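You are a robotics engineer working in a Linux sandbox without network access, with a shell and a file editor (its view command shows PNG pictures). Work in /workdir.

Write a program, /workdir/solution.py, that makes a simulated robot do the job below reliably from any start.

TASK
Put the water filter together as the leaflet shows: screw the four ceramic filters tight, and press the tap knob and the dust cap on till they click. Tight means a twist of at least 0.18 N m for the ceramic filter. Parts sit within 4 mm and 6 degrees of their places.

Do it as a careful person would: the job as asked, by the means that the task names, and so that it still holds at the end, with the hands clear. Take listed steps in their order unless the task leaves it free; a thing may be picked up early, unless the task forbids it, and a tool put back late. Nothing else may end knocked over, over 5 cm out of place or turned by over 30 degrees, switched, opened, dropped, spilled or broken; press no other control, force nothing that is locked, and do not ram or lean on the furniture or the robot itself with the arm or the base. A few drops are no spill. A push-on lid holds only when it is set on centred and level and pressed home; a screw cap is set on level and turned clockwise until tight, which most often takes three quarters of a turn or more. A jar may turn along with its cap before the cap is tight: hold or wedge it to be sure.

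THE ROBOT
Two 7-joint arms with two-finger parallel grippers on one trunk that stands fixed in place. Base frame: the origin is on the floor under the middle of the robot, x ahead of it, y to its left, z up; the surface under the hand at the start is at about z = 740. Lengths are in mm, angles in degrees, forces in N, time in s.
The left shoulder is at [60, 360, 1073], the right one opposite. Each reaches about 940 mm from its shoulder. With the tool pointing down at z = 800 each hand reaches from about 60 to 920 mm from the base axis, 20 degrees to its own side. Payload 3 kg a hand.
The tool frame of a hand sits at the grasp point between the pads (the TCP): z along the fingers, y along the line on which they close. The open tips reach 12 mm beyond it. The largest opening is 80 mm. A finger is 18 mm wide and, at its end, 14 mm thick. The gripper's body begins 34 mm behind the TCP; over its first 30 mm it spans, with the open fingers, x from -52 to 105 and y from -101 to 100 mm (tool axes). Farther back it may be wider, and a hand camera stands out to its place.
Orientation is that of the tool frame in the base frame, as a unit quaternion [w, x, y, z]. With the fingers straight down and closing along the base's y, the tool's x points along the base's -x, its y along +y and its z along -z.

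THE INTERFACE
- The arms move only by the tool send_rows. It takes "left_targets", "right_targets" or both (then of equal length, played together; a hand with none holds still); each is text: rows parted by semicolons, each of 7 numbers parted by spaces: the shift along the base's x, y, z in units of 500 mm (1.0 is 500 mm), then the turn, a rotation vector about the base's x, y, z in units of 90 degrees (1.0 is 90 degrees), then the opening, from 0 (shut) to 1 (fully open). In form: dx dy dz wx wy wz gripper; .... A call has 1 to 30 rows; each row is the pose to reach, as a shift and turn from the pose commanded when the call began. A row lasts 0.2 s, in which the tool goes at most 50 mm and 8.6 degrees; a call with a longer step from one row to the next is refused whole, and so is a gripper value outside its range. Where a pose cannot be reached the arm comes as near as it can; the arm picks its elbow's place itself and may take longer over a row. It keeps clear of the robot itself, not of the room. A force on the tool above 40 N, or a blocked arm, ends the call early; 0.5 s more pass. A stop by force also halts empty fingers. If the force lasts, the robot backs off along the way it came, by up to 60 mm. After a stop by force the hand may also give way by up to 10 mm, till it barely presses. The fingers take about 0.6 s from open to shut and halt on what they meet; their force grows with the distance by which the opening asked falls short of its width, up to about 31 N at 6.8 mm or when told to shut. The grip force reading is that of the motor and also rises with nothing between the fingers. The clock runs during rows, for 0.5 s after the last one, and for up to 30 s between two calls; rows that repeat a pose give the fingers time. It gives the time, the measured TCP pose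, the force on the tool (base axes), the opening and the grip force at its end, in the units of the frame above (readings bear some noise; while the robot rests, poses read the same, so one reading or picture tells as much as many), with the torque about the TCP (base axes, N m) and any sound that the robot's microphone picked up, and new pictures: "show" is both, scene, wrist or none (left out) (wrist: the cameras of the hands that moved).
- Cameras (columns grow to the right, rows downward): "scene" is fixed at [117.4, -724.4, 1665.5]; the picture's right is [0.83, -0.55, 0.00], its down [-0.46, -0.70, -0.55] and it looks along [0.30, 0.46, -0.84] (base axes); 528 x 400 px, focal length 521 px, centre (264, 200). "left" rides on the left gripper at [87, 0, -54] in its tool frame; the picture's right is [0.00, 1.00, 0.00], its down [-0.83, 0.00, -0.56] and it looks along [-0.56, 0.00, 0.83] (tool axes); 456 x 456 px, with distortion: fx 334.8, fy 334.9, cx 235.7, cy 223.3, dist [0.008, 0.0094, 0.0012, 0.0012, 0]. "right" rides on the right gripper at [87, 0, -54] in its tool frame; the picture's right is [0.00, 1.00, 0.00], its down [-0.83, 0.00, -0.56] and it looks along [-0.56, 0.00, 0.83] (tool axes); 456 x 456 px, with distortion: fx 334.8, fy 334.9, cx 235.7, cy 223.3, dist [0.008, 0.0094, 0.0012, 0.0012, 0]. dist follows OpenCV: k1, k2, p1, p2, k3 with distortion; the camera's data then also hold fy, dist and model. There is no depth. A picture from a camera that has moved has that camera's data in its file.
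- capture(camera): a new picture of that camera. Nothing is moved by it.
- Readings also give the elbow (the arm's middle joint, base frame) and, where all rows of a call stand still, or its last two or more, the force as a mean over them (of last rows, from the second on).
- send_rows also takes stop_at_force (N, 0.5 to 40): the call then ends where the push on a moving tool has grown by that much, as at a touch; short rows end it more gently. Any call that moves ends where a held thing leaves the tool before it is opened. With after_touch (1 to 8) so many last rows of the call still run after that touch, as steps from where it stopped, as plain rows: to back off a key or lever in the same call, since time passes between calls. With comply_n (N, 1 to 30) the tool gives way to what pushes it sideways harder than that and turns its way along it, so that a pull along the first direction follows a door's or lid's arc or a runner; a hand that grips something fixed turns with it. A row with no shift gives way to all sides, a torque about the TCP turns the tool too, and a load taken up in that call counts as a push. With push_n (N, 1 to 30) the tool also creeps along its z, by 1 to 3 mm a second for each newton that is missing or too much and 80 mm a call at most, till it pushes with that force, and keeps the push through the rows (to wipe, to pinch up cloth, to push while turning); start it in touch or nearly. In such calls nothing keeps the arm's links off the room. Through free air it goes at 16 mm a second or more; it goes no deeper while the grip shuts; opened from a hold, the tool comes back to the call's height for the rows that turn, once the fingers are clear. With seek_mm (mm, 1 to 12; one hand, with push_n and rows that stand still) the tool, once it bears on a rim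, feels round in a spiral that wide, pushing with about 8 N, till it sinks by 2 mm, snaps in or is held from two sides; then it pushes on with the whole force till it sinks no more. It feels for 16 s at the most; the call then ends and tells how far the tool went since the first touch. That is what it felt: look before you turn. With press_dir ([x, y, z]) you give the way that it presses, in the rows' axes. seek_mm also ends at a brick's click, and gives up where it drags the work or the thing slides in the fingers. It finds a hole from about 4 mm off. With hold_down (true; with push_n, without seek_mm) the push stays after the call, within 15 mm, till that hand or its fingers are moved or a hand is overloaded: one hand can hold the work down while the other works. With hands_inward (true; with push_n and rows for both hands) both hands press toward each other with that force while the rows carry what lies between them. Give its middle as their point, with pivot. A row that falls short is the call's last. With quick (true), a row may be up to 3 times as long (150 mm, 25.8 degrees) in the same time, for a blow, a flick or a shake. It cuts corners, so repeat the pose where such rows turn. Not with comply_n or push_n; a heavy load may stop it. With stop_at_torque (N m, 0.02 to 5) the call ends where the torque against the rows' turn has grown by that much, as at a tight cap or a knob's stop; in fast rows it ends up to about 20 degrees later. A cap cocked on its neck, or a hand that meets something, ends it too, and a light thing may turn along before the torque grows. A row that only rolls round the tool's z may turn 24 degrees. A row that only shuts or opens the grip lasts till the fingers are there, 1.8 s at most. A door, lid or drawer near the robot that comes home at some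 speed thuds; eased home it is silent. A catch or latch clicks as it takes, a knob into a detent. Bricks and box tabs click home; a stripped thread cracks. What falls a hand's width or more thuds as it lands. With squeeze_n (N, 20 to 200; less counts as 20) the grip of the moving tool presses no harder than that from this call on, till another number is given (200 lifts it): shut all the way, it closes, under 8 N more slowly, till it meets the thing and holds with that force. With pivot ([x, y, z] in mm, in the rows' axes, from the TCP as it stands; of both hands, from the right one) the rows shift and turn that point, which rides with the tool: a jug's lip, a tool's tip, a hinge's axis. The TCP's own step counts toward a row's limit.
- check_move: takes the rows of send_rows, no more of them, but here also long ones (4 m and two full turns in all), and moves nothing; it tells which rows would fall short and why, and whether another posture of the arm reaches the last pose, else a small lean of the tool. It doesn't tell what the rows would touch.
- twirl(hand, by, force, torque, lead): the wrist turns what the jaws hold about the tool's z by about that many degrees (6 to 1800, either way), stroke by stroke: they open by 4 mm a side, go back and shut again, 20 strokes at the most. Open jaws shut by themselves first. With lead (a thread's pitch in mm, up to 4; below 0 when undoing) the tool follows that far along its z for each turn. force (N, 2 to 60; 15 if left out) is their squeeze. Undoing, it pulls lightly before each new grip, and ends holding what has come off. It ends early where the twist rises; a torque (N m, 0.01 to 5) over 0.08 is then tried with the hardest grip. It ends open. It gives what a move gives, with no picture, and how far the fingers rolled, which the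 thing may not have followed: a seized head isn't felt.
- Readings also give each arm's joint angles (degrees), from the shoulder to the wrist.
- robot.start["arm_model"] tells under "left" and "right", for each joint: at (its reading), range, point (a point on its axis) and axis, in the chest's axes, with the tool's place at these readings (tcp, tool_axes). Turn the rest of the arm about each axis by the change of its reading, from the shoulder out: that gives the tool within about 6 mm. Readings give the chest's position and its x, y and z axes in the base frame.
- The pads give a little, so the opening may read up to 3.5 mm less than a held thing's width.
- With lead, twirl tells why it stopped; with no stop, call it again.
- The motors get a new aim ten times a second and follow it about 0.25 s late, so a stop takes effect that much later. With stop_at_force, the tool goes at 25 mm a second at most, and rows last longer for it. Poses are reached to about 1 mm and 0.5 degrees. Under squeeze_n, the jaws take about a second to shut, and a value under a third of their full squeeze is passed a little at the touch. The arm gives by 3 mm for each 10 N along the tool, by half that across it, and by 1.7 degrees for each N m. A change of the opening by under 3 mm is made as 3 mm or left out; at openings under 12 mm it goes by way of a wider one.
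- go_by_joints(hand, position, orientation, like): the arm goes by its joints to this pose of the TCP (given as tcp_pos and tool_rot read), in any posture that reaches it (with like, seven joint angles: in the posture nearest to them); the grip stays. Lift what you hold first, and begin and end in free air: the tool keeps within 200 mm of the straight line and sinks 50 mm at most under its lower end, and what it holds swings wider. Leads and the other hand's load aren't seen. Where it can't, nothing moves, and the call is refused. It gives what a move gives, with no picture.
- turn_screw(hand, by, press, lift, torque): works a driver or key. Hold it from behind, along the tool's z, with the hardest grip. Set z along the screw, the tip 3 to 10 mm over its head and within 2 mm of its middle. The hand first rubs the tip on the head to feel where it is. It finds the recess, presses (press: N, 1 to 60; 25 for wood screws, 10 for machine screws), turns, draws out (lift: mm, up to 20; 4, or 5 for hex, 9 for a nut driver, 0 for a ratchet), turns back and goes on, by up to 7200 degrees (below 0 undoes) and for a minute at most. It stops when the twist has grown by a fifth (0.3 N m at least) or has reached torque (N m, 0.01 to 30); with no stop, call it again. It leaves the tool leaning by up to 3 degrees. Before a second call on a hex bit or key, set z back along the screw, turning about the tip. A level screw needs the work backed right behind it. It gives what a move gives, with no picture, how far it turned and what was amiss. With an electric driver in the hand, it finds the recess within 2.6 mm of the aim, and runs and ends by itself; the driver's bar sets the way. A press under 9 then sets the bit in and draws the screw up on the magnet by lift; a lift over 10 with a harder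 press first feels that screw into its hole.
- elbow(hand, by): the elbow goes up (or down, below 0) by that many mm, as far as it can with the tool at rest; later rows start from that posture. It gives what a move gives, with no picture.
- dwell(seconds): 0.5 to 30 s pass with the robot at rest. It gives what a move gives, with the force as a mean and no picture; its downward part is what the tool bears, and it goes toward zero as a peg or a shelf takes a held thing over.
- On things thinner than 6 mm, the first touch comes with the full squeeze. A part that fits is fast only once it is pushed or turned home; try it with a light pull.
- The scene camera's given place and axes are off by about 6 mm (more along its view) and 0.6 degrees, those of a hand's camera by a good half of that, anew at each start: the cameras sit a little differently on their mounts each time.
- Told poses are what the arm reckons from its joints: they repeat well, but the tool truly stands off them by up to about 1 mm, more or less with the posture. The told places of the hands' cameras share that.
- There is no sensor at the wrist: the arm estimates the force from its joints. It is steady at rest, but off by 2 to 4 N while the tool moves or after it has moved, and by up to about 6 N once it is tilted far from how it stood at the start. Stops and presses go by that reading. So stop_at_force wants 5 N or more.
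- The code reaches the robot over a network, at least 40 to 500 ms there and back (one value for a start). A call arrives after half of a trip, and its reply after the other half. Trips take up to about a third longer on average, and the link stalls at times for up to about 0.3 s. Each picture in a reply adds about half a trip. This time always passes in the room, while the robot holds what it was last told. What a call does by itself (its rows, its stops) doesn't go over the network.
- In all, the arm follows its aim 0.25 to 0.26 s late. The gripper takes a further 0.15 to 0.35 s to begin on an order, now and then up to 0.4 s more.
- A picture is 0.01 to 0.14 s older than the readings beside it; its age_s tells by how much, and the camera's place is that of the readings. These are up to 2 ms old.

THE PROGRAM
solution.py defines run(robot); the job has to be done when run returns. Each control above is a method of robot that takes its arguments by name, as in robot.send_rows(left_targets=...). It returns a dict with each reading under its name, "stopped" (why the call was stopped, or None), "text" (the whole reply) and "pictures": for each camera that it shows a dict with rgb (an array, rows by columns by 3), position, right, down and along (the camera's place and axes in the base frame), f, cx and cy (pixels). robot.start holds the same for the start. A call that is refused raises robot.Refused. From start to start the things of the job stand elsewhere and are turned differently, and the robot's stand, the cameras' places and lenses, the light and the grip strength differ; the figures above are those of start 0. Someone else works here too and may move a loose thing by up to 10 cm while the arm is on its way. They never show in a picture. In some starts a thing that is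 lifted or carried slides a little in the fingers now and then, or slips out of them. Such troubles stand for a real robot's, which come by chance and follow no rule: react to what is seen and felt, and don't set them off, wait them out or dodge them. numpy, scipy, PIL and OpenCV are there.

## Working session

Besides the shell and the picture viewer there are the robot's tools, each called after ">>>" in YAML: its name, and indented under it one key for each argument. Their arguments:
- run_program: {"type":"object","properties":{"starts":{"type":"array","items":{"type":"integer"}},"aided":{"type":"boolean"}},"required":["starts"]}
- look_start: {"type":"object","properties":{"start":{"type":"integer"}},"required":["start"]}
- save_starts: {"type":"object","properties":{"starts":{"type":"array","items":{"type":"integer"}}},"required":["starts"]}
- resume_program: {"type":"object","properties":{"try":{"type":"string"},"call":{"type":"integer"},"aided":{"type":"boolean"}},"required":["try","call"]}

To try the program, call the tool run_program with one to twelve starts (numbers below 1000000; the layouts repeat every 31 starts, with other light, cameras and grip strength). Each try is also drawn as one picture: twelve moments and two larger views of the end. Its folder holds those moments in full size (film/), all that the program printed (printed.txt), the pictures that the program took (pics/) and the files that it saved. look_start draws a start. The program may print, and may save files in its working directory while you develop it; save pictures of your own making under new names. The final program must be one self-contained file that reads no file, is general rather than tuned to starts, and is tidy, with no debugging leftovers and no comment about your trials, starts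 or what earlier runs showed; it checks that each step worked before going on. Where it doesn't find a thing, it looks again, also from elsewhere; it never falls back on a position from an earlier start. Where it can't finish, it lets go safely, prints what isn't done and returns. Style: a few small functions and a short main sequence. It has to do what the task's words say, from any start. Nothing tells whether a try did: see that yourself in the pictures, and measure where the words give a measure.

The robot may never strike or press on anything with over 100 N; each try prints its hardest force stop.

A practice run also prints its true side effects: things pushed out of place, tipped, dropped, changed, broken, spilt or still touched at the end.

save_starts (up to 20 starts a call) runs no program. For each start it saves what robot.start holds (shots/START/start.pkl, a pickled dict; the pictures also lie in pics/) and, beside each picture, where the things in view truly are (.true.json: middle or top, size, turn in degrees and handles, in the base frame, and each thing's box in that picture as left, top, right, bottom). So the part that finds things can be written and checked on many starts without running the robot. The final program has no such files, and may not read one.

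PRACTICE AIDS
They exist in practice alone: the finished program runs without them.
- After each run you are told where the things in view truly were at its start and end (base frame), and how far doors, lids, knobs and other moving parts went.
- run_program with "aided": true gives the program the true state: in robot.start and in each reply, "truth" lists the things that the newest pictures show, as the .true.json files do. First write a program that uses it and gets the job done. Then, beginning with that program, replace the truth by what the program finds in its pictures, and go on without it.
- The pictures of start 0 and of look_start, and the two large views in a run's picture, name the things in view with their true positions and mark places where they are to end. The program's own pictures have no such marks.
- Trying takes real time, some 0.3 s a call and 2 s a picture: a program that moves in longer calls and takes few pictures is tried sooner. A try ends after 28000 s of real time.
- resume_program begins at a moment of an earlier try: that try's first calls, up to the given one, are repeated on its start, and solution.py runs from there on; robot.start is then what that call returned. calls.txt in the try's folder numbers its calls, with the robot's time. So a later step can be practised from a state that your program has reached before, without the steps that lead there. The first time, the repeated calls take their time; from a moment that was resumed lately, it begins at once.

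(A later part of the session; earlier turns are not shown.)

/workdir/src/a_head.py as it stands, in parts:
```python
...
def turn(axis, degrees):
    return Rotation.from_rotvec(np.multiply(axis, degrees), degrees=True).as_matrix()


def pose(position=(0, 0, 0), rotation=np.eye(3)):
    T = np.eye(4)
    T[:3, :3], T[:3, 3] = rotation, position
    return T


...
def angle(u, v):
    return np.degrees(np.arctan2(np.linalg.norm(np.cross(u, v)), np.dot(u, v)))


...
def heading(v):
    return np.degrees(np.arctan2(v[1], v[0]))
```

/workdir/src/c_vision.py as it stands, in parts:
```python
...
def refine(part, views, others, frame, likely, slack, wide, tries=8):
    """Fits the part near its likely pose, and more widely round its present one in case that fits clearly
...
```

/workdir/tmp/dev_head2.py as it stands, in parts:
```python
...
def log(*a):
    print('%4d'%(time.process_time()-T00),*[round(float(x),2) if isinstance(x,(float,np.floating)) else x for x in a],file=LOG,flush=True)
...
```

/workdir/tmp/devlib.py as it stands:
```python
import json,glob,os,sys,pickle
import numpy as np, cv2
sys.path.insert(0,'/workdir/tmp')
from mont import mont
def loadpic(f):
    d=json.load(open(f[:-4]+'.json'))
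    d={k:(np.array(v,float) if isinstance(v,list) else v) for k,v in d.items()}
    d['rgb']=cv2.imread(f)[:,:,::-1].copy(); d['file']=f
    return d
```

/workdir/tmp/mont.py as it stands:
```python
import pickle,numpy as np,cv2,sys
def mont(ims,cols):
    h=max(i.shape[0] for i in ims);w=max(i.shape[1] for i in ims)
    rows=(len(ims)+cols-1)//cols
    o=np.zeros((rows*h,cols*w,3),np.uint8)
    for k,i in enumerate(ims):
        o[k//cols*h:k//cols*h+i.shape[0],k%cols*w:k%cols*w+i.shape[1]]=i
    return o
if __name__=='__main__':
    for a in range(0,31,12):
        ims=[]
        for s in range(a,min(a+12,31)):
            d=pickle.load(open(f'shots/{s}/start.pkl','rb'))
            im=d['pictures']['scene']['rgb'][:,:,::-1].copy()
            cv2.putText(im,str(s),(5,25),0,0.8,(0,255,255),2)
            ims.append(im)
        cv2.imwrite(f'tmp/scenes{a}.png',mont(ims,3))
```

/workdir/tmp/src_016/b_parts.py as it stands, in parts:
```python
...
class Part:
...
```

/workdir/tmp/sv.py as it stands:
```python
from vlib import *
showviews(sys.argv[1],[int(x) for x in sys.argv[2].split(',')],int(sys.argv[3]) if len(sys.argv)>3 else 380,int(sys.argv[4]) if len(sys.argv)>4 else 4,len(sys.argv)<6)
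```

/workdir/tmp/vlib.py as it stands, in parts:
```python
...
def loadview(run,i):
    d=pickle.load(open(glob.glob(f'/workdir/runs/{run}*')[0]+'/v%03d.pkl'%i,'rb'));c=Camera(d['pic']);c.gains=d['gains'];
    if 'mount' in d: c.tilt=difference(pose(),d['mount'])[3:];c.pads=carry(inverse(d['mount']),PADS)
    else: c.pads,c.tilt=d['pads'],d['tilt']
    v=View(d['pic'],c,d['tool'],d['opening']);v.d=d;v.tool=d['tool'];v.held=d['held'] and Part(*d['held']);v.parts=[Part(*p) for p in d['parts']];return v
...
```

```bash
cd /workdir; grep -v "^ *[0-9]*   call.*as much as was asked\|truth-est\|look \|gripped" runs/017_start34/log.txt | cut -c1-210 | sed -n '/^ 228 base plate 0.53/,$p' | head -130
```

```text
 228 base plate 0.53 [ 2.6 -1.  -0.  -0.   0.  -1.1]
v124 228 grasp washer 0.75 [-0.1 -0.   0.1  0.   0.   0. ] opening 28.1
 228 base plate 0.51 [-0.1 -0.2 -0.  -0.   0.  -0. ]
 228 down [ 0.1  0.  -0.6 -0.3 -0.1 -0.4] 1.7
v125v126 229 inspect washer 0.78 [ 0.3 -0.4 -0.1  0.  -0.   0. ]
 229 == ('washer', 'plate', (-30, 30, 11)) call 406
 230 plan washer [ 601. -366.  753.] 2.29 1.75 right 0.0 [ -9.  20.   8. 129.  -5.  32. -90.]
v129 231 grasp washer 0.81 [ 0.   0.   2.1  0.  -0.   0. ] opening 28.1
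 231 put 0.78 True [623.  48. 892.] [ 33.  32.   4.  89.  -2.  59. -54.]
v130 232 grasp washer 0.82 [-0.   0.   0.  -0.  -0.1  0. ] opening 28.1
 232 base plate 0.53 [ 0.   0.3  0.  -0.  -0.  -0.1]
v131 233 grasp washer 0.79 [-0. -0.  0. -0. -0. -0.] opening 28.1
 233 base plate 0.49 [-0.3 -0.1  0.  -0.   0.  -0.1]
 233 down [-0.3  0.  -1.1  0.   0.1  0.1] 1.3
v132v133 233 inspect washer 0.84 [-0.2 -0.9 -0.   0.  -0.  -0. ]
 233 == ('washer', 'plate', (-30, -30, 11)) call 429
 236 plan washer [644. -80. 753.] 10.15 8.57 right 24.0 [  11.   42.    8.   91.   19.   60. -127.]
v136 237 grasp washer 0.76 [ 0.2 -0.   0.6 -0.1 -0.1  0. ] opening 28.1
 237 put 1.83 True [563.  50. 892.] [ 32.  20.  11. 112. -38.  43.  88.]
v137 238 grasp washer 0.74 [-0.8  0.1  0.6 -0.7  0.1  0.3] opening 28.1
 239 base plate 0.59 [-0.8  0.4  0.  -0.  -0.  -0. ]
v138 239 grasp washer 0.81 [-0. -0.  0. -0. -0.  0.] opening 28.1
 239 base plate 0.36 [-1.1  0.2  0.  -0.  -0.  -0.3]
 239 down [ 0.6  0.8 -0.6  0.4 -0.1  0.1] 2.7
v139v140 239 inspect washer 0.75 [-0.1  2.9 -0.2 -0.  -0.  -0.1]
 239 == ('washer', 'plate', (30, -30, 11)) call 457
 241 plan washer [ 349. -398.  752.] 16.37 14.58 left 24.0 [ 60.  52.  16.  79. -38.  39. -58.]
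v143 243 grasp washer 0.68 [ 0.4  0.  -0.2  0.5 -0.8 -0. ] opening 28.3
 243 put 1.61 True [559.  -9. 892.] [ 37.  15.   3. 120. -34.  36.  79.]
v144 244 grasp washer 0.8 [-0.  -0.1 -0.1  0.   0.1  0. ] opening 28.1
 244 base plate 0.38 [ 2.   3.1  0.  -0.   0.  -0.5]
v145 244 grasp washer 0.82 [ 0.  0. -0. -0.  0.  0.] opening 28.1
 244 base plate 0.25 [ 1.4  0.8 -0.   0.  -0.   0.9]
 244 down [-0.3 -0.1 13.   0.1  0.   0. ] -0.1
 244 down [-0.1 -0.1 11.5  0.1  0.   0. ] -0.2
 244 down [ 1.7 -0.5  8.6  0.1  0.   0. ] -0.5
v146v147 245 inspect washer 0.61 [14.   4.7  2.9 -1.   0.8  0. ]
 245 TROUBLE the washer does not sit in its seat
v148v149v150 249 == ('washer', 'plate', (30, -30, 11)) call 503
 250 plan washer [582.   0. 896.] 3.02 1.43 right 0.0 [ 28.  19.   7. 105.  -3.  57.  26.]
 251 TROUBLE the hand did not get to the washer
v153v154v155 255 == ('washer', 'plate', (30, -30, 11)) call 522
 256 plan washer [581.   1. 896.] 3.76 1.66 left 0.0 [  20.   19.   17.  105.   -7.   57. -110.]
 257 TROUBLE the hand did not get to the washer
v158v159v160v161v162v163v164v165v166v167v168v169v170 276 == ('washer', 'plate', (30, -30, 11)) call 571
 278 plan washer [582.  -1. 897.] 3.3 1.79 right 0.0 [ 21.  17.  15. 110. -10.  51.  32.]
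 280 TROUBLE the hand did not get to the washer
v173v174v175v176v177v178v179v180v181v182v183v184v185 299 == ('washer', 'plate', (30, -30, 11)) call 616
 301 plan washer [583.  -0. 896.] 4.21 1.73 right 0.0 [ 21.  20.  15. 104.  -6.  57.  27.]
v188 303 grasp washer 0.65 [-1.5 -0.1  1.5 -0.1  0.2  0. ] opening 27.7
 303 put 0.74 True [563.  -5. 892.] [ 26.  18.   9. 111.  -4.  51.  -4.]
v189 305 grasp washer 0.66 [-0.8  0.   0.6  0.1 -0.1 -0. ] opening 27.7
 305 base plate 0.61 [ 0.9 -2.6 -0.  -0.   0.  -3.5]
v190 305 grasp washer 0.72 [-0. -0. -0. -0.  0.  0.] opening 27.7
 305 base plate 0.57 [-0.5 -0.2  0.   0.  -0.  -0.1]
 305 down [-0.1  0.1 -1.  -0.1 -0.2 -0.2] 0.5
v191v192 306 inspect washer 0.84 [-0.7 -0.4 -0.1  0.  -0.  -0. ]
 306 == ('filter', 'plate', (30, 30, 19)) call 640
 311 plan filter [ 613. -304.  768.] 6.14 3.9 right 64.0 [  13.   35.    1.  100.  -20.   68. -184.]
v195 313 grasp filter 0.51 [ 0.5 -0.2  1.1  0.1 -0.3  0.1] opening 35.9
 313 put 2.68 False [ 560. -150.  749.] [  3.  34.   2. 116.  65.  73.  31.]
v196 316 grasp filter 0.53 [ 0.3 -0.6  0.2  0.3  0.4  0.5] opening 35.9
 316 down [ 0.4  0.3 -1.4  0.1  0.3 -0.2]
 317 plan filter [ 560. -150.  789.] 1.5 0.81 right 0.0 [ 17.  12.   6. 129.  -2.  39.  -6.]
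v199 319 grasp filter 0.52 [ 0.5  0.3  2.5 -0.1  0.2 -0. ] opening 25.3
 319 put 0.43 True [621. -12. 900.] [25. 20.  8. 92. -3. 68. -6.]
v200 320 grasp filter 0.77 [ 0.1  0.1 -0.1 -0.1  0.   0. ] opening 25.3
 321 base plate 0.55 [ 0.1 -0.4 -0.  -0.  -0.   0.1]
v201 321 grasp filter 0.74 [ 0.1  0.1 -0.  -0.1  0.1 -0. ] opening 25.3
 322 base plate 0.62 [ 0.   0.1  0.  -0.  -0.  -0. ]
 322 down [ 0.5  0.6  5.   0.1 -0.3  0.1] 0.1
 322   call 684 send_rows {'push_n': 28, 'stop_at_torque': 0.22} | stopped in row 3 (right hand): the torque grew by the amount asked; the commanded pose is now t [] [-0.5, -1.8, -1.3] [622.6 -11.5 981.5]
 322 stroke 17.8 [622.6 -11.5 981.5] 25.3 [ 26.  24.   6. 100.  -4.  56.  13.]
 322 stroke 43.7 [623.8 -11.  980.1] 25.3 [   8.   27.   27.   98.  -14.   59. -116.]
 322 stroke 270.0 [623.6 -10.4 966.9] 35.7 [37. 26. -5. 99.  1. 55. 79.]
 322   call 701 send_rows {'push_n': 28, 'stop_at_torque': 0.22} | stopped in row 17 (right hand): the torque grew by the amount asked; the commanded pose is now  [] [0.1, -0.2, 0.9] [623.8 -10.5 965. ]
 322 stroke 401.2 [623.8 -10.5 965. ] 35.9 [ 23.  25.  10. 101.  -5.  53.  -8.]
 322 stroke 427.1 [625.   -9.6 963.3] 35.9 [   7.   29.   29.   98.  -15.   58. -117.]
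 322 stroke 653.0 [625.2  -9.2 960.1] 35.9 [37. 26. -5. 99.  0. 54. 79.]
 322 stroke 872.0 [625.5  -9.  958.8] 35.9 [37. 26. -5. 99. -0. 54. 80.]
 322 stroke 1090.4 [623.8  -8.5 950.3] 36.7 [37. 27. -5. 99. -0. 54. 79.]
 322   call 730 send_rows {'push_n': 28, 'stop_at_torque': 0.22} | stopped in row 17 (right hand): the torque grew by the amount asked; the commanded pose is now  [] [-1.3, -0.7, -0.4] [623.9  -9.5 950.9]
 322 stroke 1224.2 [623.9  -9.5 950.9] 36.7 [ 23.  26.  10. 101.  -6.  51.  -5.]
 322 stroke 1249.8 [624.9  -9.2 951.4] 36.7 [   6.   31.   30.   98.  -16.   57. -116.]
 322 stroke 1474.5 [624.6  -7.5 950.3] 36.7 [37. 27. -5. 99.  0. 54. 78.]
 322 stroke 1691.3 [624.9  -7.9 950.3] 36.7 [36. 27. -4. 99.  0. 54. 78.]
 322 stroke 1908.4 [625.   -7.9 950.1] 36.7 [36. 27. -4. 99.  0. 54. 79.]
 322 stroke 2125.6 [624.9  -7.8 950.3] 36.7 [36. 27. -4. 99.  0. 54. 79.]
 322 stroke 2342.2 [625.   -7.8 950.3] 36.7 [36. 27. -4. 99.  0. 54. 78.]
 322   call 771 send_rows {'push_n': 28, 'stop_at_torque': 0.22} | stopped in row 5 (right hand): the torque grew by the amount asked; the commanded pose is now t [] [1.8, -0.8, 3.8] [625.5  -8.5 951.4]
 322 stroke 2375.8 [625.5  -8.5 951.4] 36.7 [   6.   30.   29.   98.  -16.   56. -104.]
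v202v203 324 inspect filter 0.72 [ 3.6  3.8  4.3 -0.  -0.   0.1]
 324 TROUBLE the filter does not sit in its seat
v204v205v206 329 == ('filter', 'plate', (30, 30, 19)) call 789
 336 plan filter [625.  -9. 946.] 5.39 0.44 right 0.0 [ 22.  21.  11.  91.  -4.  69. -45.]
v209 338 grasp filter 0.6 [ 0.2  0.1  0.7 -0.   0.1 -0. ] opening 25.3
 338 put 0.37 True [621. -12. 900.] [ 23.  20.  10.  92.  -4.  68. -45.]
v210 340 grasp filter 0.65 [ 0.1 -0.  -0.   0.   0.  -0. ] opening 25.3
 340 base plate 0.08 [-0.4  0.3  0.   0.  -0.   0. ]
 340 TROUBLE the plate is not where it was
 342   REFUSED go_by_joints [23.0, 14.0, -0.0, 128.0, 1.0, 38.0, -18.0] -> [27.0, 17.0, -4.0, 129.0, 2.0, 34.0, -18.0] [559.0, -150.0, 875.0] the filter slipped
 342 TROUBLE the filter slipped
v211v212v213v214v215v216v217v218v219v220v221v222v223 376 == ('filter', 'plate', (30, 30, 19)) call 834
 383 plan filter [ 515. -266.  768.] 13.24 10.37 right 64.0 [  14.   25.   -5.  116.    7.   65. -174.]
 385 TROUBLE the filter is not where it was
v226v227v228v229v230v231v232v233v234v235v236v237v238 423 == ('filter', 'plate', (30, 30, 19)) call 879
 432 plan filter [ 515. -268.  768.] 14.63 11.8 right 64.0 [  11.   27.    3.  113.   -5.   68. -159.]
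 435 TROUBLE the filter is not where it was
v241v242v243v244v245v246v247v248v249v250v251v252v253 471 == ('filter', 'plate', (30, 30, 19)) call 921
 480 plan filter [ 516. -267.  768.] 14.29 10.95 right 64.0 [  14.   25.   -5.  117.    7.   64. -174.]
 482 TROUBLE the filter is not where it was
v256v257v258v259v260v261v262v263v264v265v266v267v268 513 == ('filter', 'plate', (30, 30, 19)) call 965
 519 plan filter [ 516. -267.  768.] 13.41 10.53 right 64.0 [  19.   27.   -5.  113.   -2.   68. -161.]
 521 TROUBLE the filter is not where it was
v271v272v273v274v275v276v277v278v279v280v281v282v283 551 == ('filter', 'plate', (30, 30, 19)) call 1008
 561 plan filter [ 515. -266.  768.] 13.56 10.4 right 64.0 [  -1.   25.   10.  116.    0.   64. -169.]
 563 TROUBLE the filter is not where it was
 564 end 1022
```

```bash
cd /workdir; grep -v "^ *[0-9]*   call.*as much as was asked\|look \|gripped" runs/017_start32/log.txt | cut -c1-200 | head -48;  grep -v "truth-est\|look \|gripped" runs/017_start32/log.txt | cut -c1-220 | sed -n "/== ('filter/,/TROUBLE/p" | head -70
```

```text
v0v1v2v3v4v5v6v7v8v9v10v11v12v13v14v15  16 calibration right 0.7 [ 4.27 -1.34 -0.38] [-0.05 -0.13 -0.07]
v16v17v18v19  19 calibration left 0.66 [-1.38 -3.76  0.46] [-0.11 -0.03  0.07]
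  77 [('tank', 541, 69, 818), ('plate', 649, 257, 769), ('lid', 393, 359, 762), ('clear', 606, 466, 798), ('filter', 347, -273, 768), ('filter', 470, -94, 768), ('filter', 562, -42, 768), ('filter', 4
  77 leaflet [[[683.0, 15.0, 741.0], [690.0, -445.0, 741.0]]]
  77 == ('knob', 'tank', (98, 0, 64)) call 52
  81 plan knob [ 386. -207.  762.] 22.31 7.2 right 48.0 [ 32.  21.  10. 130. -27.  68. -15.]
v22  83 grasp knob 0.63 [-2.4 -0.2  2.4  0.2  1.7 -0.2] opening 24.8
  83      truth-est [0.7 0.6 4.2] tilt 90 89
  84 put 14.64 False [ 520. -247.  762.] [ 26.  26.   2. 125. -43.  59. -29.]
v23  85 grasp knob 0.7 [-0.3  0.   0.2  0.  -0.  -0. ] opening 24.8
  85      truth-est [ 0.4 -0.2  4.3] tilt 91 90
  85 down [ 0.3 -0.  -2.4 -0.2 -0.1 -0.1]
  90 plan knob [ 520. -230.  762.] 13.78 6.29 left 72.0 [ 49.  40.  -0.  98.  23.  31. -60.]
v26  92 grasp knob 0.57 [-0.1 -0.  -0.2  0.  -0.  -0. ] opening 24.8
  92      truth-est [-0.6  0.4 -0.4] tilt 90 90
  92 put 7.4 True [443.  69. 812.] [ 48.  24.  12. 128. -71.  85. -26.]
v27  94 grasp knob 0.47 [-0.6  0.2  7.8 -0.2 10.7 -0.4] opening 24.8
  94      truth-est [-3.7 -2.5  3.7] tilt 0 11
  94 base tank 0.43 [ 0.9  0.5 -0.  -0.  -0.  -0.1]
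v28  94 grasp knob 0.65 [-0.5  0.1  0.3 -0.   0.  -0. ] opening 24.8
  94      truth-est [-2.9 -1.5  5.1] tilt 11 0
  95 base tank 0.35 [ 0.4 -0.1 -0.  -0.  -0.  -0.4]
  95 down [-0.   0.1 15.1 -0.1 -0.2  0.2] 3.1
  95 down [ 0.2 -0.6 15.3 -0.  -0.3 -0.2] 0.8
  95 down [ 0.9 -1.2 16.6  0.  -0.1  0. ] -0.3
  95 down [ 0.8  0.8 15.5  0.  -0.4 -0.1] 0.7
  95 down [ 0.   1.1 15.2  0.1 -0.2  0.3] 2.6
  95 down [-0.9 -0.2 15.7  0.1 -0.  -0.1] 2.4
  95 down [-1.3 -1.1 15.7  0.1 -0.  -0.1] 1.2
  95 down [ 0.1 -1.1 15.9  0.1 -0.  -0.1] 2.1
  95 down [ 2.3 -1.3 16.1 -0.1 -0.7 -0.1] 0.8
  95 down [ 1.7  1.1 16.2 -0.1 -0.5 -0.5] 0.7
  95 down [ 0.5  3.1 15.9  0.1  0.1 -0. ] 3.2
  95 down [-1.   2.5 15.8  0.1 -0.3 -0.2] 3.2
  95 down [-3.   0.8 16.3  0.3  0.1  0.2] 1.4
  95 down [-3.1 -1.4 16.5 -0.1 -0.1 -0.1] 2.1
  95 down [-1.3 -3.1 16.6 -0.1 -0.1 -0.1] 1.3
  95 down [ 0.2 -2.8 16.5  0.2  0.   0.3] 0.7
  95 down [ 1.8 -2.2 16.6  0.3 -0.2 -0.2] 1.3
  95 TROUBLE the knob does not go into its seat
v29  96 grasp knob 0.54 [ 0.7 -0.1  2.   0.   1.  -0.1] opening 24.5
  96      truth-est [1.9 5.1 2.6] tilt 99 89
  96 down [-0.3  1.1 -0.6 -0.1  0.  -0.1]
v30v31v32 100 == ('knob', 'tank', (98, 0, 64)) call 160
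 103 plan knob [479. 229. 761.] 5.99 3.67 left 48.0 [  14.   12.   -8.  139.   33.   44. -141.]
v35 105 grasp knob 0.53 [ 0.8 -0.2  2.   0.   0.  -0. ] opening 24.5
 105      truth-est [-0.1  1.1  1. ] tilt 73 69
 105 put 3.04 True [444.  70. 812.] [ 38.   9.  11. 141. -75.  51. -39.]
 155 == ('filter', 'plate', (30, 30, 19)) call 372
 157 plan filter [ 347. -273.  768.] 6.7 5.07 right 64.0 [  16.   -0.  -13.  156.   28.   48. -130.]
v93 159 grasp filter 0.4 [ 0.6  0.1  1.3 -0.1  0.1 -0.1] opening 36.0
 159 put 1.83 False [ 520. -230.  749.] [ -8.  29.   4. 124.  57.  75.  27.]
v94 161 grasp filter 0.66 [-0.7  1.  -0.1 -0.5 -0.5 -0.7] opening 36.0
 161 down [ 0.8 -0.9 -2.  -0.3 -0.4 -0.4]
 161 plan filter [ 520. -230.  789.] 1.87 0.95 right 0.0 [ 13.   3.   3. 141.  -0.  36.   1.]
v97 163 grasp filter 0.36 [-0.1  0.2  1.3 -0.2 -0.   0. ] opening 25.1
 163 put 0.8 True [572. 100. 900.] [39. 26.  3. 84. -2. 71. -2.]
v98 164 grasp filter 0.53 [ 0.2 -0.2  4.8  0.1  0.1 -0. ] opening 25.1
 164 base plate 0.59 [-1.   0.7  0.  -0.  -0.  -0.2]
v99 165 grasp filter 0.56 [ 0.2  0.   0.  -0.1  0.1 -0. ] opening 25.1
 165 base plate 0.67 [-0.1  0.2  0.  -0.   0.   0. ]
 165 down [ 0.1  0.6  5.5  0.3 -0.2  0. ] 8.5
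 165 stroke 86.0 [572.3 102.2 983.8] 25.1 [49. 30. -9. 90.  5. 60. 85.]
 165   call 419 send_rows {'push_n': 28, 'stop_at_torque': 0.22} | stopped in row 13 (right hand): the torque grew by the amount asked; the commanded pose is now  [] [-0.5, -1.8, 1.8] [572.6 101.4 979.8]
 165 stroke 176.3 [572.6 101.4 979.8] 25.1 [ 29.  30.  16.  91.  -9.  60. -47.]
 165 stroke 202.7 [573.5 101.7 979.9] 25.4 [  19.   33.   28.   90.  -17.   61. -118.]
 165 stroke 426.8 [574.  102.9 966.7] 36.0 [46. 31. -5. 90.  3. 59. 76.]
 165 stroke 639.3 [574.8 103.2 962.3] 36.3 [45. 31. -4. 91.  2. 57. 77.]
 165   call 442 send_rows {'push_n': 28, 'stop_at_torque': 0.22} | stopped in row 23 (right hand): the torque grew by the amount asked; the commanded pose is now  [] [0.2, -0.9, 1.5] [575.2 103.5 960.7]
 165 stroke 815.4 [575.2 103.5 960.7] 36.3 [39. 31.  4. 91. -3. 57. 40.]
 165 stroke 841.6 [576.  104.7 961.2] 36.3 [  17.   36.   31.   89.  -20.   61. -113.]
 165 stroke 1064.8 [576.7 104.9 958.6] 36.3 [45. 32. -3. 91.  1. 57. 76.]
 165 stroke 1278.1 [577.1 105.2 956.8] 36.3 [44. 32. -2. 91.  0. 56. 77.]
 165   call 465 send_rows {'push_n': 28, 'stop_at_torque': 0.22} | stopped in row 21 (right hand): the torque grew by the amount asked; the commanded pose is now  [] [0.2, -1.8, 0.1] [577.4 105.8 955.9]
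 165 stroke 1434.6 [577.4 105.8 955.9] 36.3 [35. 32.  8. 92. -6. 55. 20.]
 165 stroke 1460.6 [577.  106.6 956.4] 36.3 [  16.   38.   33.   88.  -21.   62. -114.]
 165   call 476 send_rows {'push_n': 28, 'stop_at_torque': 0.22} | stopped in row 22 (right hand): the torque grew by the amount asked; the commanded pose is now  [] [-3.4, -4.3, 2.3] [578.1 107.2 955.5]
 165 stroke 1636.7 [578.1 107.2 955.5] 36.6 [37. 32.  6. 92. -5. 55. 29.]
 165 stroke 1662.9 [577.9 107.9 956.1] 36.6 [  16.   38.   33.   87.  -20.   62. -115.]
 165 stroke 1887.9 [579.2 108.  954.6] 36.6 [46. 33. -4. 90. -1. 57. 78.]
 165 stroke 2104.0 [579.4 108.1 952.6] 36.6 [45. 33. -3. 90. -1. 56. 78.]
 165   call 499 send_rows {'push_n': 28, 'stop_at_torque': 0.22} | stopped in row 3 (right hand): the torque grew by the amount asked; the commanded pose is now t [] [-1.7, -3.2, 1.0] [578.2 108.8 953.1]
 165 stroke 2123.1 [578.2 108.8 953.1] 36.6 [  15.   39.   34.   87.  -22.   62. -119.]
v100v101 167 inspect filter 0.1 [-2.7  4.   5.4  0.   6.3  0. ]
 167 TROUBLE the filter does not sit in its seat
v102v103v104 173 == ('filter', 'plate', (30, 30, 19)) call 516
 182 plan filter [580. 108. 945.] 5.3 0.53 left 0.0 [ 30.   6.  -5. 112.   1.  63.  -1.]
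v107 185 grasp filter 0.8 [ 0.2 -0.3  1.2  0.1  0.1 -0. ] opening 25.1
 185 put 0.3 True [571. 100. 900.] [ 14.   5.  14. 113.  -1.  62. -14.]
v108 186 grasp filter 0.8 [ 0.1  0.1  0.  -0.   0.   0. ] opening 25.1
 186 base plate 0.09 [-0.5  2.1 -0.  -0.  -0.  -0.1]
 186 TROUBLE the plate is not where it was
v110v111v112 192 == ('filter', 'plate', (30, 30, 19)) call 543
 201 plan filter [540. 251. 789.] 1.44 0.98 left 0.0 [ 18.   5.  -5. 139.   1.  36. -49.]
 202 TROUBLE the filter is not where it was
v114v115v116v117v118v119v120v121v122v123v124v125v126 222 == ('filter', 'plate', (30, 30, 19)) call 581
 231 plan filter [540. 250. 812.] 1.62 1.04 left 0.0 [ 15.   2.  -2. 138.   1.  40.  50.]
v129 233 grasp filter 0.77 [ 0.2 -0.1  0.2  0.1  0.1  0. ] opening 25.1
 233 put 0.42 True [571. 100. 900.] [ 14.   5.  13. 114.  -1.  62.   5.]
v130 234 grasp filter 0.78 [ 0.4 -0.1 -0.   0.1  0.2  0. ] opening 25.1
 234 base plate 0.1 [-1.2 -0.4  0.   0.   0.   0. ]
 234 TROUBLE the plate is not where it was
v132v133v134v135v136v137v138v139v140v141v142v143v144 256 == ('filter', 'plate', (30, 30, 19)) call 631
 265 plan filter [602. 288. 796.] 1.49 0.98 left 0.0 [-14.  12.  22. 128.  -7.  40. -93.]
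v147 267 grasp filter 0.34 [-12.1  -1.7  -1.3   1.4  -9.2  -0. ] opening 35.6
 268 put 9.13 False [540. 250. 749.] [  8.  10.   6. 140. -20.  30. -74.]
v148 269 grasp filter 0.38 [-16.   -1.2  -5.8   1.5 -14.7   0.3] opening 35.6
 269   call 645 send_rows {'stop_at_force': 8} | stopped in row 12 (left hand): the force on the tool changed by as much as was asked; the comma [] [1.4, 1.4, -0.7] [539.8 248.2 839.3]
 269 down [-0.9 -4.8 15.9 -3.7  1.6 -0.2]
 279 plan filter [540. 250. 789.] 1.34 0.87 left 0.0 [ 28.   5. -15. 139.   2.  37. -49.]
 280 TROUBLE the filter is not where it was
v150v151v152v153v154v155v156v157v158v159v160v161v162 298 == ('filter', 'plate', (30, 30, 19)) call 683
 305 plan filter [542. 250. 799.] 1.8 1.44 left 0.0 [ -6.   1.  18. 144.   2.  30. -33.]
v165 308 grasp filter 0.35 [ 0.2  0.2  0.1 -0.   0.1  0. ] opening 36.0
 308 put 0.38 True [571. 100. 900.] [ 23.   5.   4. 114.  -0.  62. -77.]
v166 310 grasp filter 0.36 [ 0.1 -0.1 -1.6  0.1  0.  -0. ] opening 36.0
 310 base plate 0.07 [ 2.2  0.3 -0.  -0.  -0.  -0.4]
 310 TROUBLE the plate is not where it was
```

```bash
cd /workdir; export OMP_NUM_THREADS=1 OPENBLAS_NUM_THREADS=1; grep -c "slipped" runs/017_start32/log.txt; grep "truth-est" runs/017_start32/log.txt | awk '{$1="";printf "%s;",$0}' | sed 's/truth-est//g' | cut -c1-1500; echo; grep -B3 "filter is not where" runs/017_start34/log.txt | grep look | cut -c1-150; python3 tmp/sv.py 017_start34 138,144,145,224,225,38 456 3
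```

```text
0
  [0.7 0.6 4.2] tilt 90 89;  [ 0.4 -0.2 4.3] tilt 91 90;  [-0.6 0.4 -0.4] tilt 90 90;  [-3.7 -2.5 3.7] tilt 0 11;  [-2.9 -1.5 5.1] tilt 11 0;  [1.9 5.1 2.6] tilt 99 89;  [-0.1 1.1 1. ] tilt 73 69;  [-1.4 -0.5 1.9] tilt 4 0;  [-1.6 -0.3 1.1] tilt 4 0;  [-0.1 1.9 1.5] tilt 0 0;  [-1.7 2.3 1.9] tilt 1 0;  [-1.4 2.1 1.1] tilt 0 1;  [ 0.3 -0. -0.8] tilt 1 0;  [ 0.9 -0.3 -0.4] tilt 0 1;  [ 0.7 -0.5 -0.8] tilt 1 0;  [-1. 0.8 -0.5] tilt 0 0;  [ 0.1 0.3 -0.6] tilt 0 0;  [-0. 1.1 -0.2] tilt 0 0;  [-0. 0.7 1.9] tilt 1 1;  [-0.2 -1.2 2.6] tilt 1 0;  [ 0.6 -0.2 2.4] tilt 1 0;  [-0.4 -0.2 1.8] tilt 1 1;  [ 0.7 -0.4 1.9] tilt 1 0;  [ 0.1 -0.8 2. ] tilt 1 0;  [ 0.4 -0.5 2.5] tilt 0 1;  [-0.2 -1.2 1.9] tilt 1 0;  [ 0.9 -0.9 2.1] tilt 1 0;  [0.2 0.6 0.7] tilt 0 1;  [-0.5 1. 0.6] tilt 1 0;  [-0.8 0.9 0.9] tilt 1 1;

v224 385 look filter 0.75 0.43 [-0.8 -0.2  0.   0.   0.6 -0.2]
v225 385 look filter 0.58 0.14 [-0.  -0.1 -0.   0.  -0.1  0. ]
v239 435 look filter 0.72 0.38 [-0.7  1.2  0.   0.   0.5  0. ]
v240 435 look filter 0.59 0.14 [-0.7  0.1  0.   0.   0.2 -0.2]
v254 481 look filter 0.71 0.39 [-1.6  0.3  0.1  0.   0.8 -0.3]
v255 482 look filter 0.52 0.12 [ 0.2  0.  -0.   0.  -0.2 -0. ]
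v269 521 look filter 0.7 0.39 [-1.   0.2  0.   0.   0.4 -0.1]
v270 521 look filter 0.57 0.17 [-0.5 -0.   0.   0.   0.2 -0.2]
v284 562 look filter 0.73 0.46 [-0.6  0.1  0.   0.   0.4 -0.2]
v285 563 look filter 0.56 0.14 [-0.7 -0.   0.   0.   0.  -0. ]
```

View /workdir/tmp/a.png

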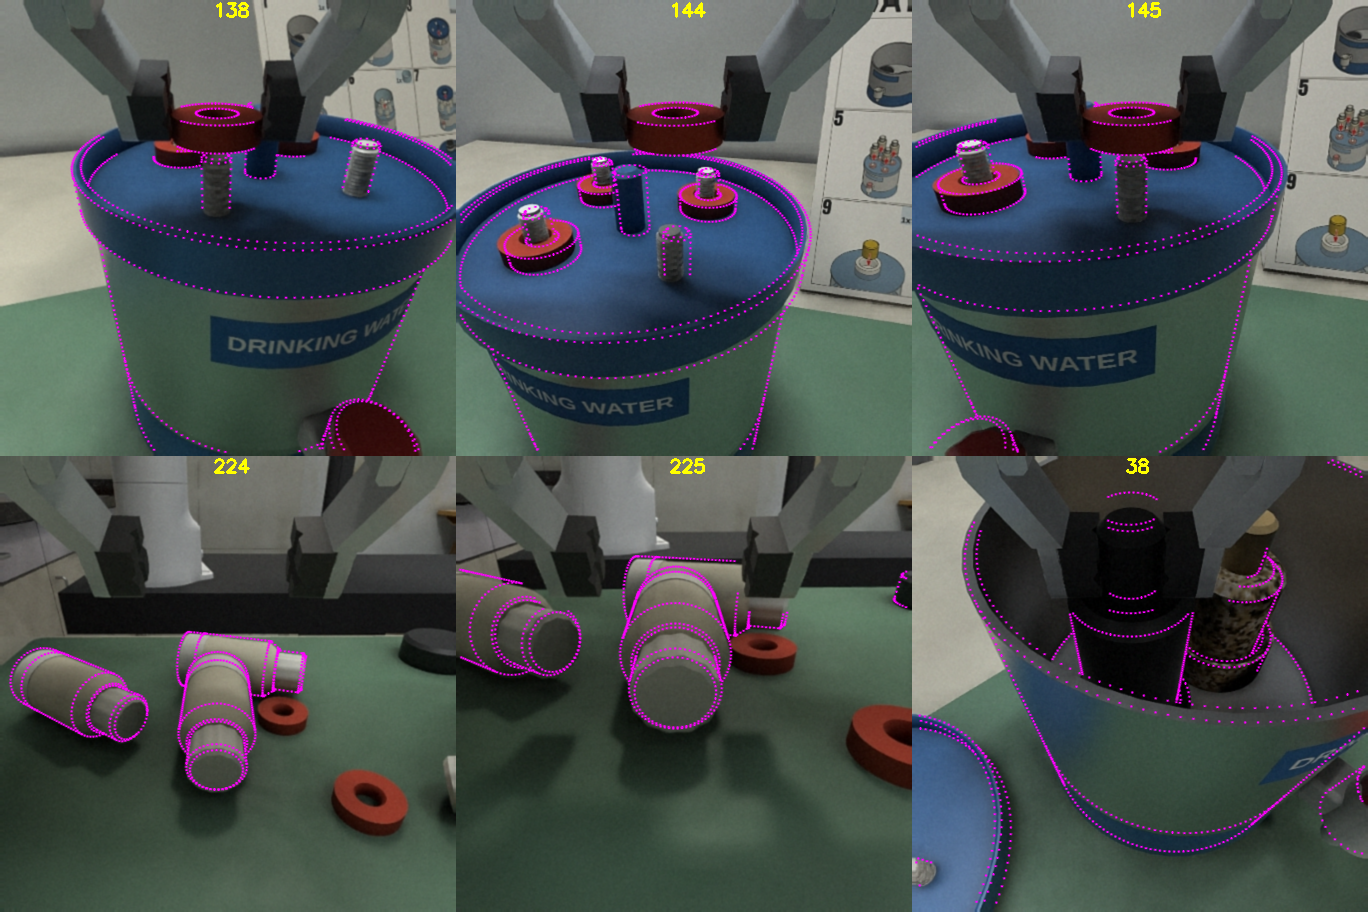

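```bash
cd /workdir; export OMP_NUM_THREADS=1 OPENBLAS_NUM_THREADS=1; grep -B4 "did not get to the washer" runs/017_start34/log.txt | cut -c1-250; cat > tmp/u10.py <<'E'
from vlib import *
import re
for run in('017_start34','017_start32'):
    L=open(f'/workdir/runs/{run}/log.txt').read()
    ids=[int(m) for m in re.findall(r'v(\d+) +\d+ grasp washer[^\n]*\n[^\n]*truth-est[^\n]*\n +\d+ base plate',L)]
    for i in ids:
        v=loadview(run,i);T=v.d['truth'];pl=[p for p in v.parts if p.kind=='plate'][0];tp=[t for t in T if 'plate' in t['name']][0]
        tw=min([t for t in T if 'washer' in t['name']],key=lambda t:np.linalg.norm(t['centre']-v.held.middle))
        out=[]
        for zs in(.01,.5,2):
            s=Part('plate',pl.T);sc=refine(s,[v],[p for p in v.parts if p is not pl]+[v.held],pl.T,pl.T,[2,2,zs,.01,.01,1.5],None,0)
            out.append(np.r_[s.middle-tp['centre'],(heading(s.T[:,0])-tp['yaw']+45)%90-45].round(1))
        down=v.tool@pose(rotation=turn(Y,heading(-v.tool[2,[2,0]])));w=Part('washer',v.held.T)
        refine(w,[v],v.parts,down,w.T,[.3,.5,2,.3,.3,.3],None,0)
        print(i,v.d['side'],round(angle(v.tool[:3,2],-Z)),*out,'washer',(w.middle-tw['centre']).round(1))
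E
python3 tmp/u10.py
```

```text
 250 plan washer [582.   0. 896.] 3.02 1.43 right 0.0 [ 28.  19.   7. 105.  -3.  57.  26.]
v151 251 look washer 0.81 0.81 [-0.2  0.4  0.  -0.   0.   0. ]
v152 251 look washer 0.74 0.65 [-0.2 -0.3  0.  -0.  -0.  -0. ]
 251   call 510 send_rows {'stop_at_force': 10} | stopped in row 8 (right hand): the force on the tool changed by as much as was asked; the comma [] [0.6, 0.3, 1.1] [582.    0.7 912.2]
 251 TROUBLE the hand did not get to the washer
--
 256 plan washer [581.   1. 896.] 3.76 1.66 left 0.0 [  20.   19.   17.  105.   -7.   57. -110.]
v156 257 look washer 0.79 0.78 [ 0.1  0.2  0.  -0.   0.  -0. ]
v157 257 look washer 0.76 0.57 [-0.  -0.2  0.  -0.   0.  -0. ]
 257   call 531 send_rows {'stop_at_force': 10} | stopped in row 8 (left hand): the force on the tool changed by as much as was asked; the comman [] [0.1, 0.6, 0.2] [581.2   0.9 913.1]
 257 TROUBLE the hand did not get to the washer
--
 278 plan washer [582.  -1. 897.] 3.3 1.79 right 0.0 [ 21.  17.  15. 110. -10.  51.  32.]
v171 280 look washer 0.83 0.83 [ 0.8  0.4 -1.3  0.4  4.8 -0. ]
v172 280 look washer 0.8 0.69 [-0.1 -0.   0.  -0.   0.  -0. ]
 280   call 578 send_rows {'stop_at_force': 10} | stopped in row 8 (right hand): the force on the tool changed by as much as was asked; the comma [] [0.2, 0.8, -0.8] [583.2   0.4 911.8]
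 280 TROUBLE the hand did not get to the washer
123 right 1 [ 1.3 -0.7 -0.4  0.3] [ 1.3 -0.6 -0.6  0.3] [ 1.1 -0.1 -1.2  0.2] washer [ 1.   0.3 -1.7]
124 right 1 [ 1.2 -1.  -0.4  0.3] [ 1.2 -0.9 -0.5  0.3] [ 1.2 -0.7 -0.6  0.3] washer [ 0.2  0.2 -1.7]
130 right 0 [ 1.3 -0.7 -0.4  0.2] [ 1.3 -0.7 -0.4  0.2] [ 1.2 -0.5 -1.2  0.2] washer [ 0.5  0.3 -1.7]
131 right 0 [ 1.  -0.7 -0.4  0.1] [ 1.  -0.7 -0.4  0.1] [ 1.  -0.7 -0.5  0.1] washer [ 0.6  0.8 -2. ]
137 right 24 [ 0.1  0.7 -0.4  0.1] [ 0.2  0.7 -0.4  0.1] [ 0.2  0.7 -0.5  0.1] washer [-1.4  0.3 -1.3]
138 right 24 [-0.9  0.9 -0.4 -0.2] [-0.8  0.8 -0.5 -0.2] [-0.7  0.8 -0.5 -0.2] washer [-0.9  0.5 -1.2]
144 left 23 [ 2.1  1.  -0.4  0.3] [ 0.3  0.2  0.2 -0. ] [-0.9 -0.3  0.8 -0.1] washer [-0.9  0.1 -0. ]
145 left 23 [ 3.5  1.8 -0.4  1.2] [ 1.2  0.7 -0.1  0.2] [-0.1  0.1  0.3 -0.2] washer [-0.8  0.2  0. ]
189 right 0 [ 0.4 -0.8 -0.4 -0.3] [ 0.4 -0.8 -0.4 -0.3] [ 0.4 -0.8 -0.4 -0.3] washer [ 1.2 -0.  -1.4]
190 right 0 [-0.1 -1.  -0.4 -0.4] [-0.1 -1.  -0.4 -0.4] [-0.1 -1.  -0.3 -0.4] washer [ 1.7  0.3 -2.2]
66 right 1 [-0.7 -0.2 -0.1  0.1] [-0.7 -0.2 -0.1  0.1] [-0.7 -0.2 -0.   0. ] washer [ 0.2  1.2 -2.6]
67 right 1 [-1.  -0.5 -0.1  0.2] [-1.  -0.4 -0.2  0.2] [-1.  -0.3 -0.4  0.2] washer [-0.6  0.2 -2.4]
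73 right 2 [-0.2  0.1 -0.1 -0.3] [-0.2  0.1 -0.1 -0.3] [-0.2  0.2 -0.2 -0.3] washer [-0.7  0.4 -1.9]
74 right 2 [-0.1  0.1 -0.1 -0.2] [-0.1  0.1 -0.1 -0.2] [-0.1  0.  -0.  -0.2] washer [-0.1  0.8 -2. ]
80 right 0 [-1.1 -0.6 -0.1  0. ] [-1.1 -0.6 -0.1  0. ] [-1.1 -0.6 -0.1  0. ] washer [ 0.2  1.2 -1.9]
81 right 1 [-1.3 -0.8 -0.1  0.1] [-1.3 -0.8 -0.1  0.1] [-1.2 -0.6 -0.3  0.1] washer [-0.9  0.9 -2.1]
87 left 1 [-0.1 -1.2 -0.1  0.8] [-0.  -1.2 -0.   0.8] [ 0.  -1.   0.3  0.8] washer [ 0.5 -1.  -0.6]
88 left 1 [ 0.2 -1.1 -0.1 -0.5] [ 0.2 -1.1 -0.1 -0.5] [ 0.2 -1.  -0.  -0.5] washer [ 0.8 -0.9 -0.9]
```

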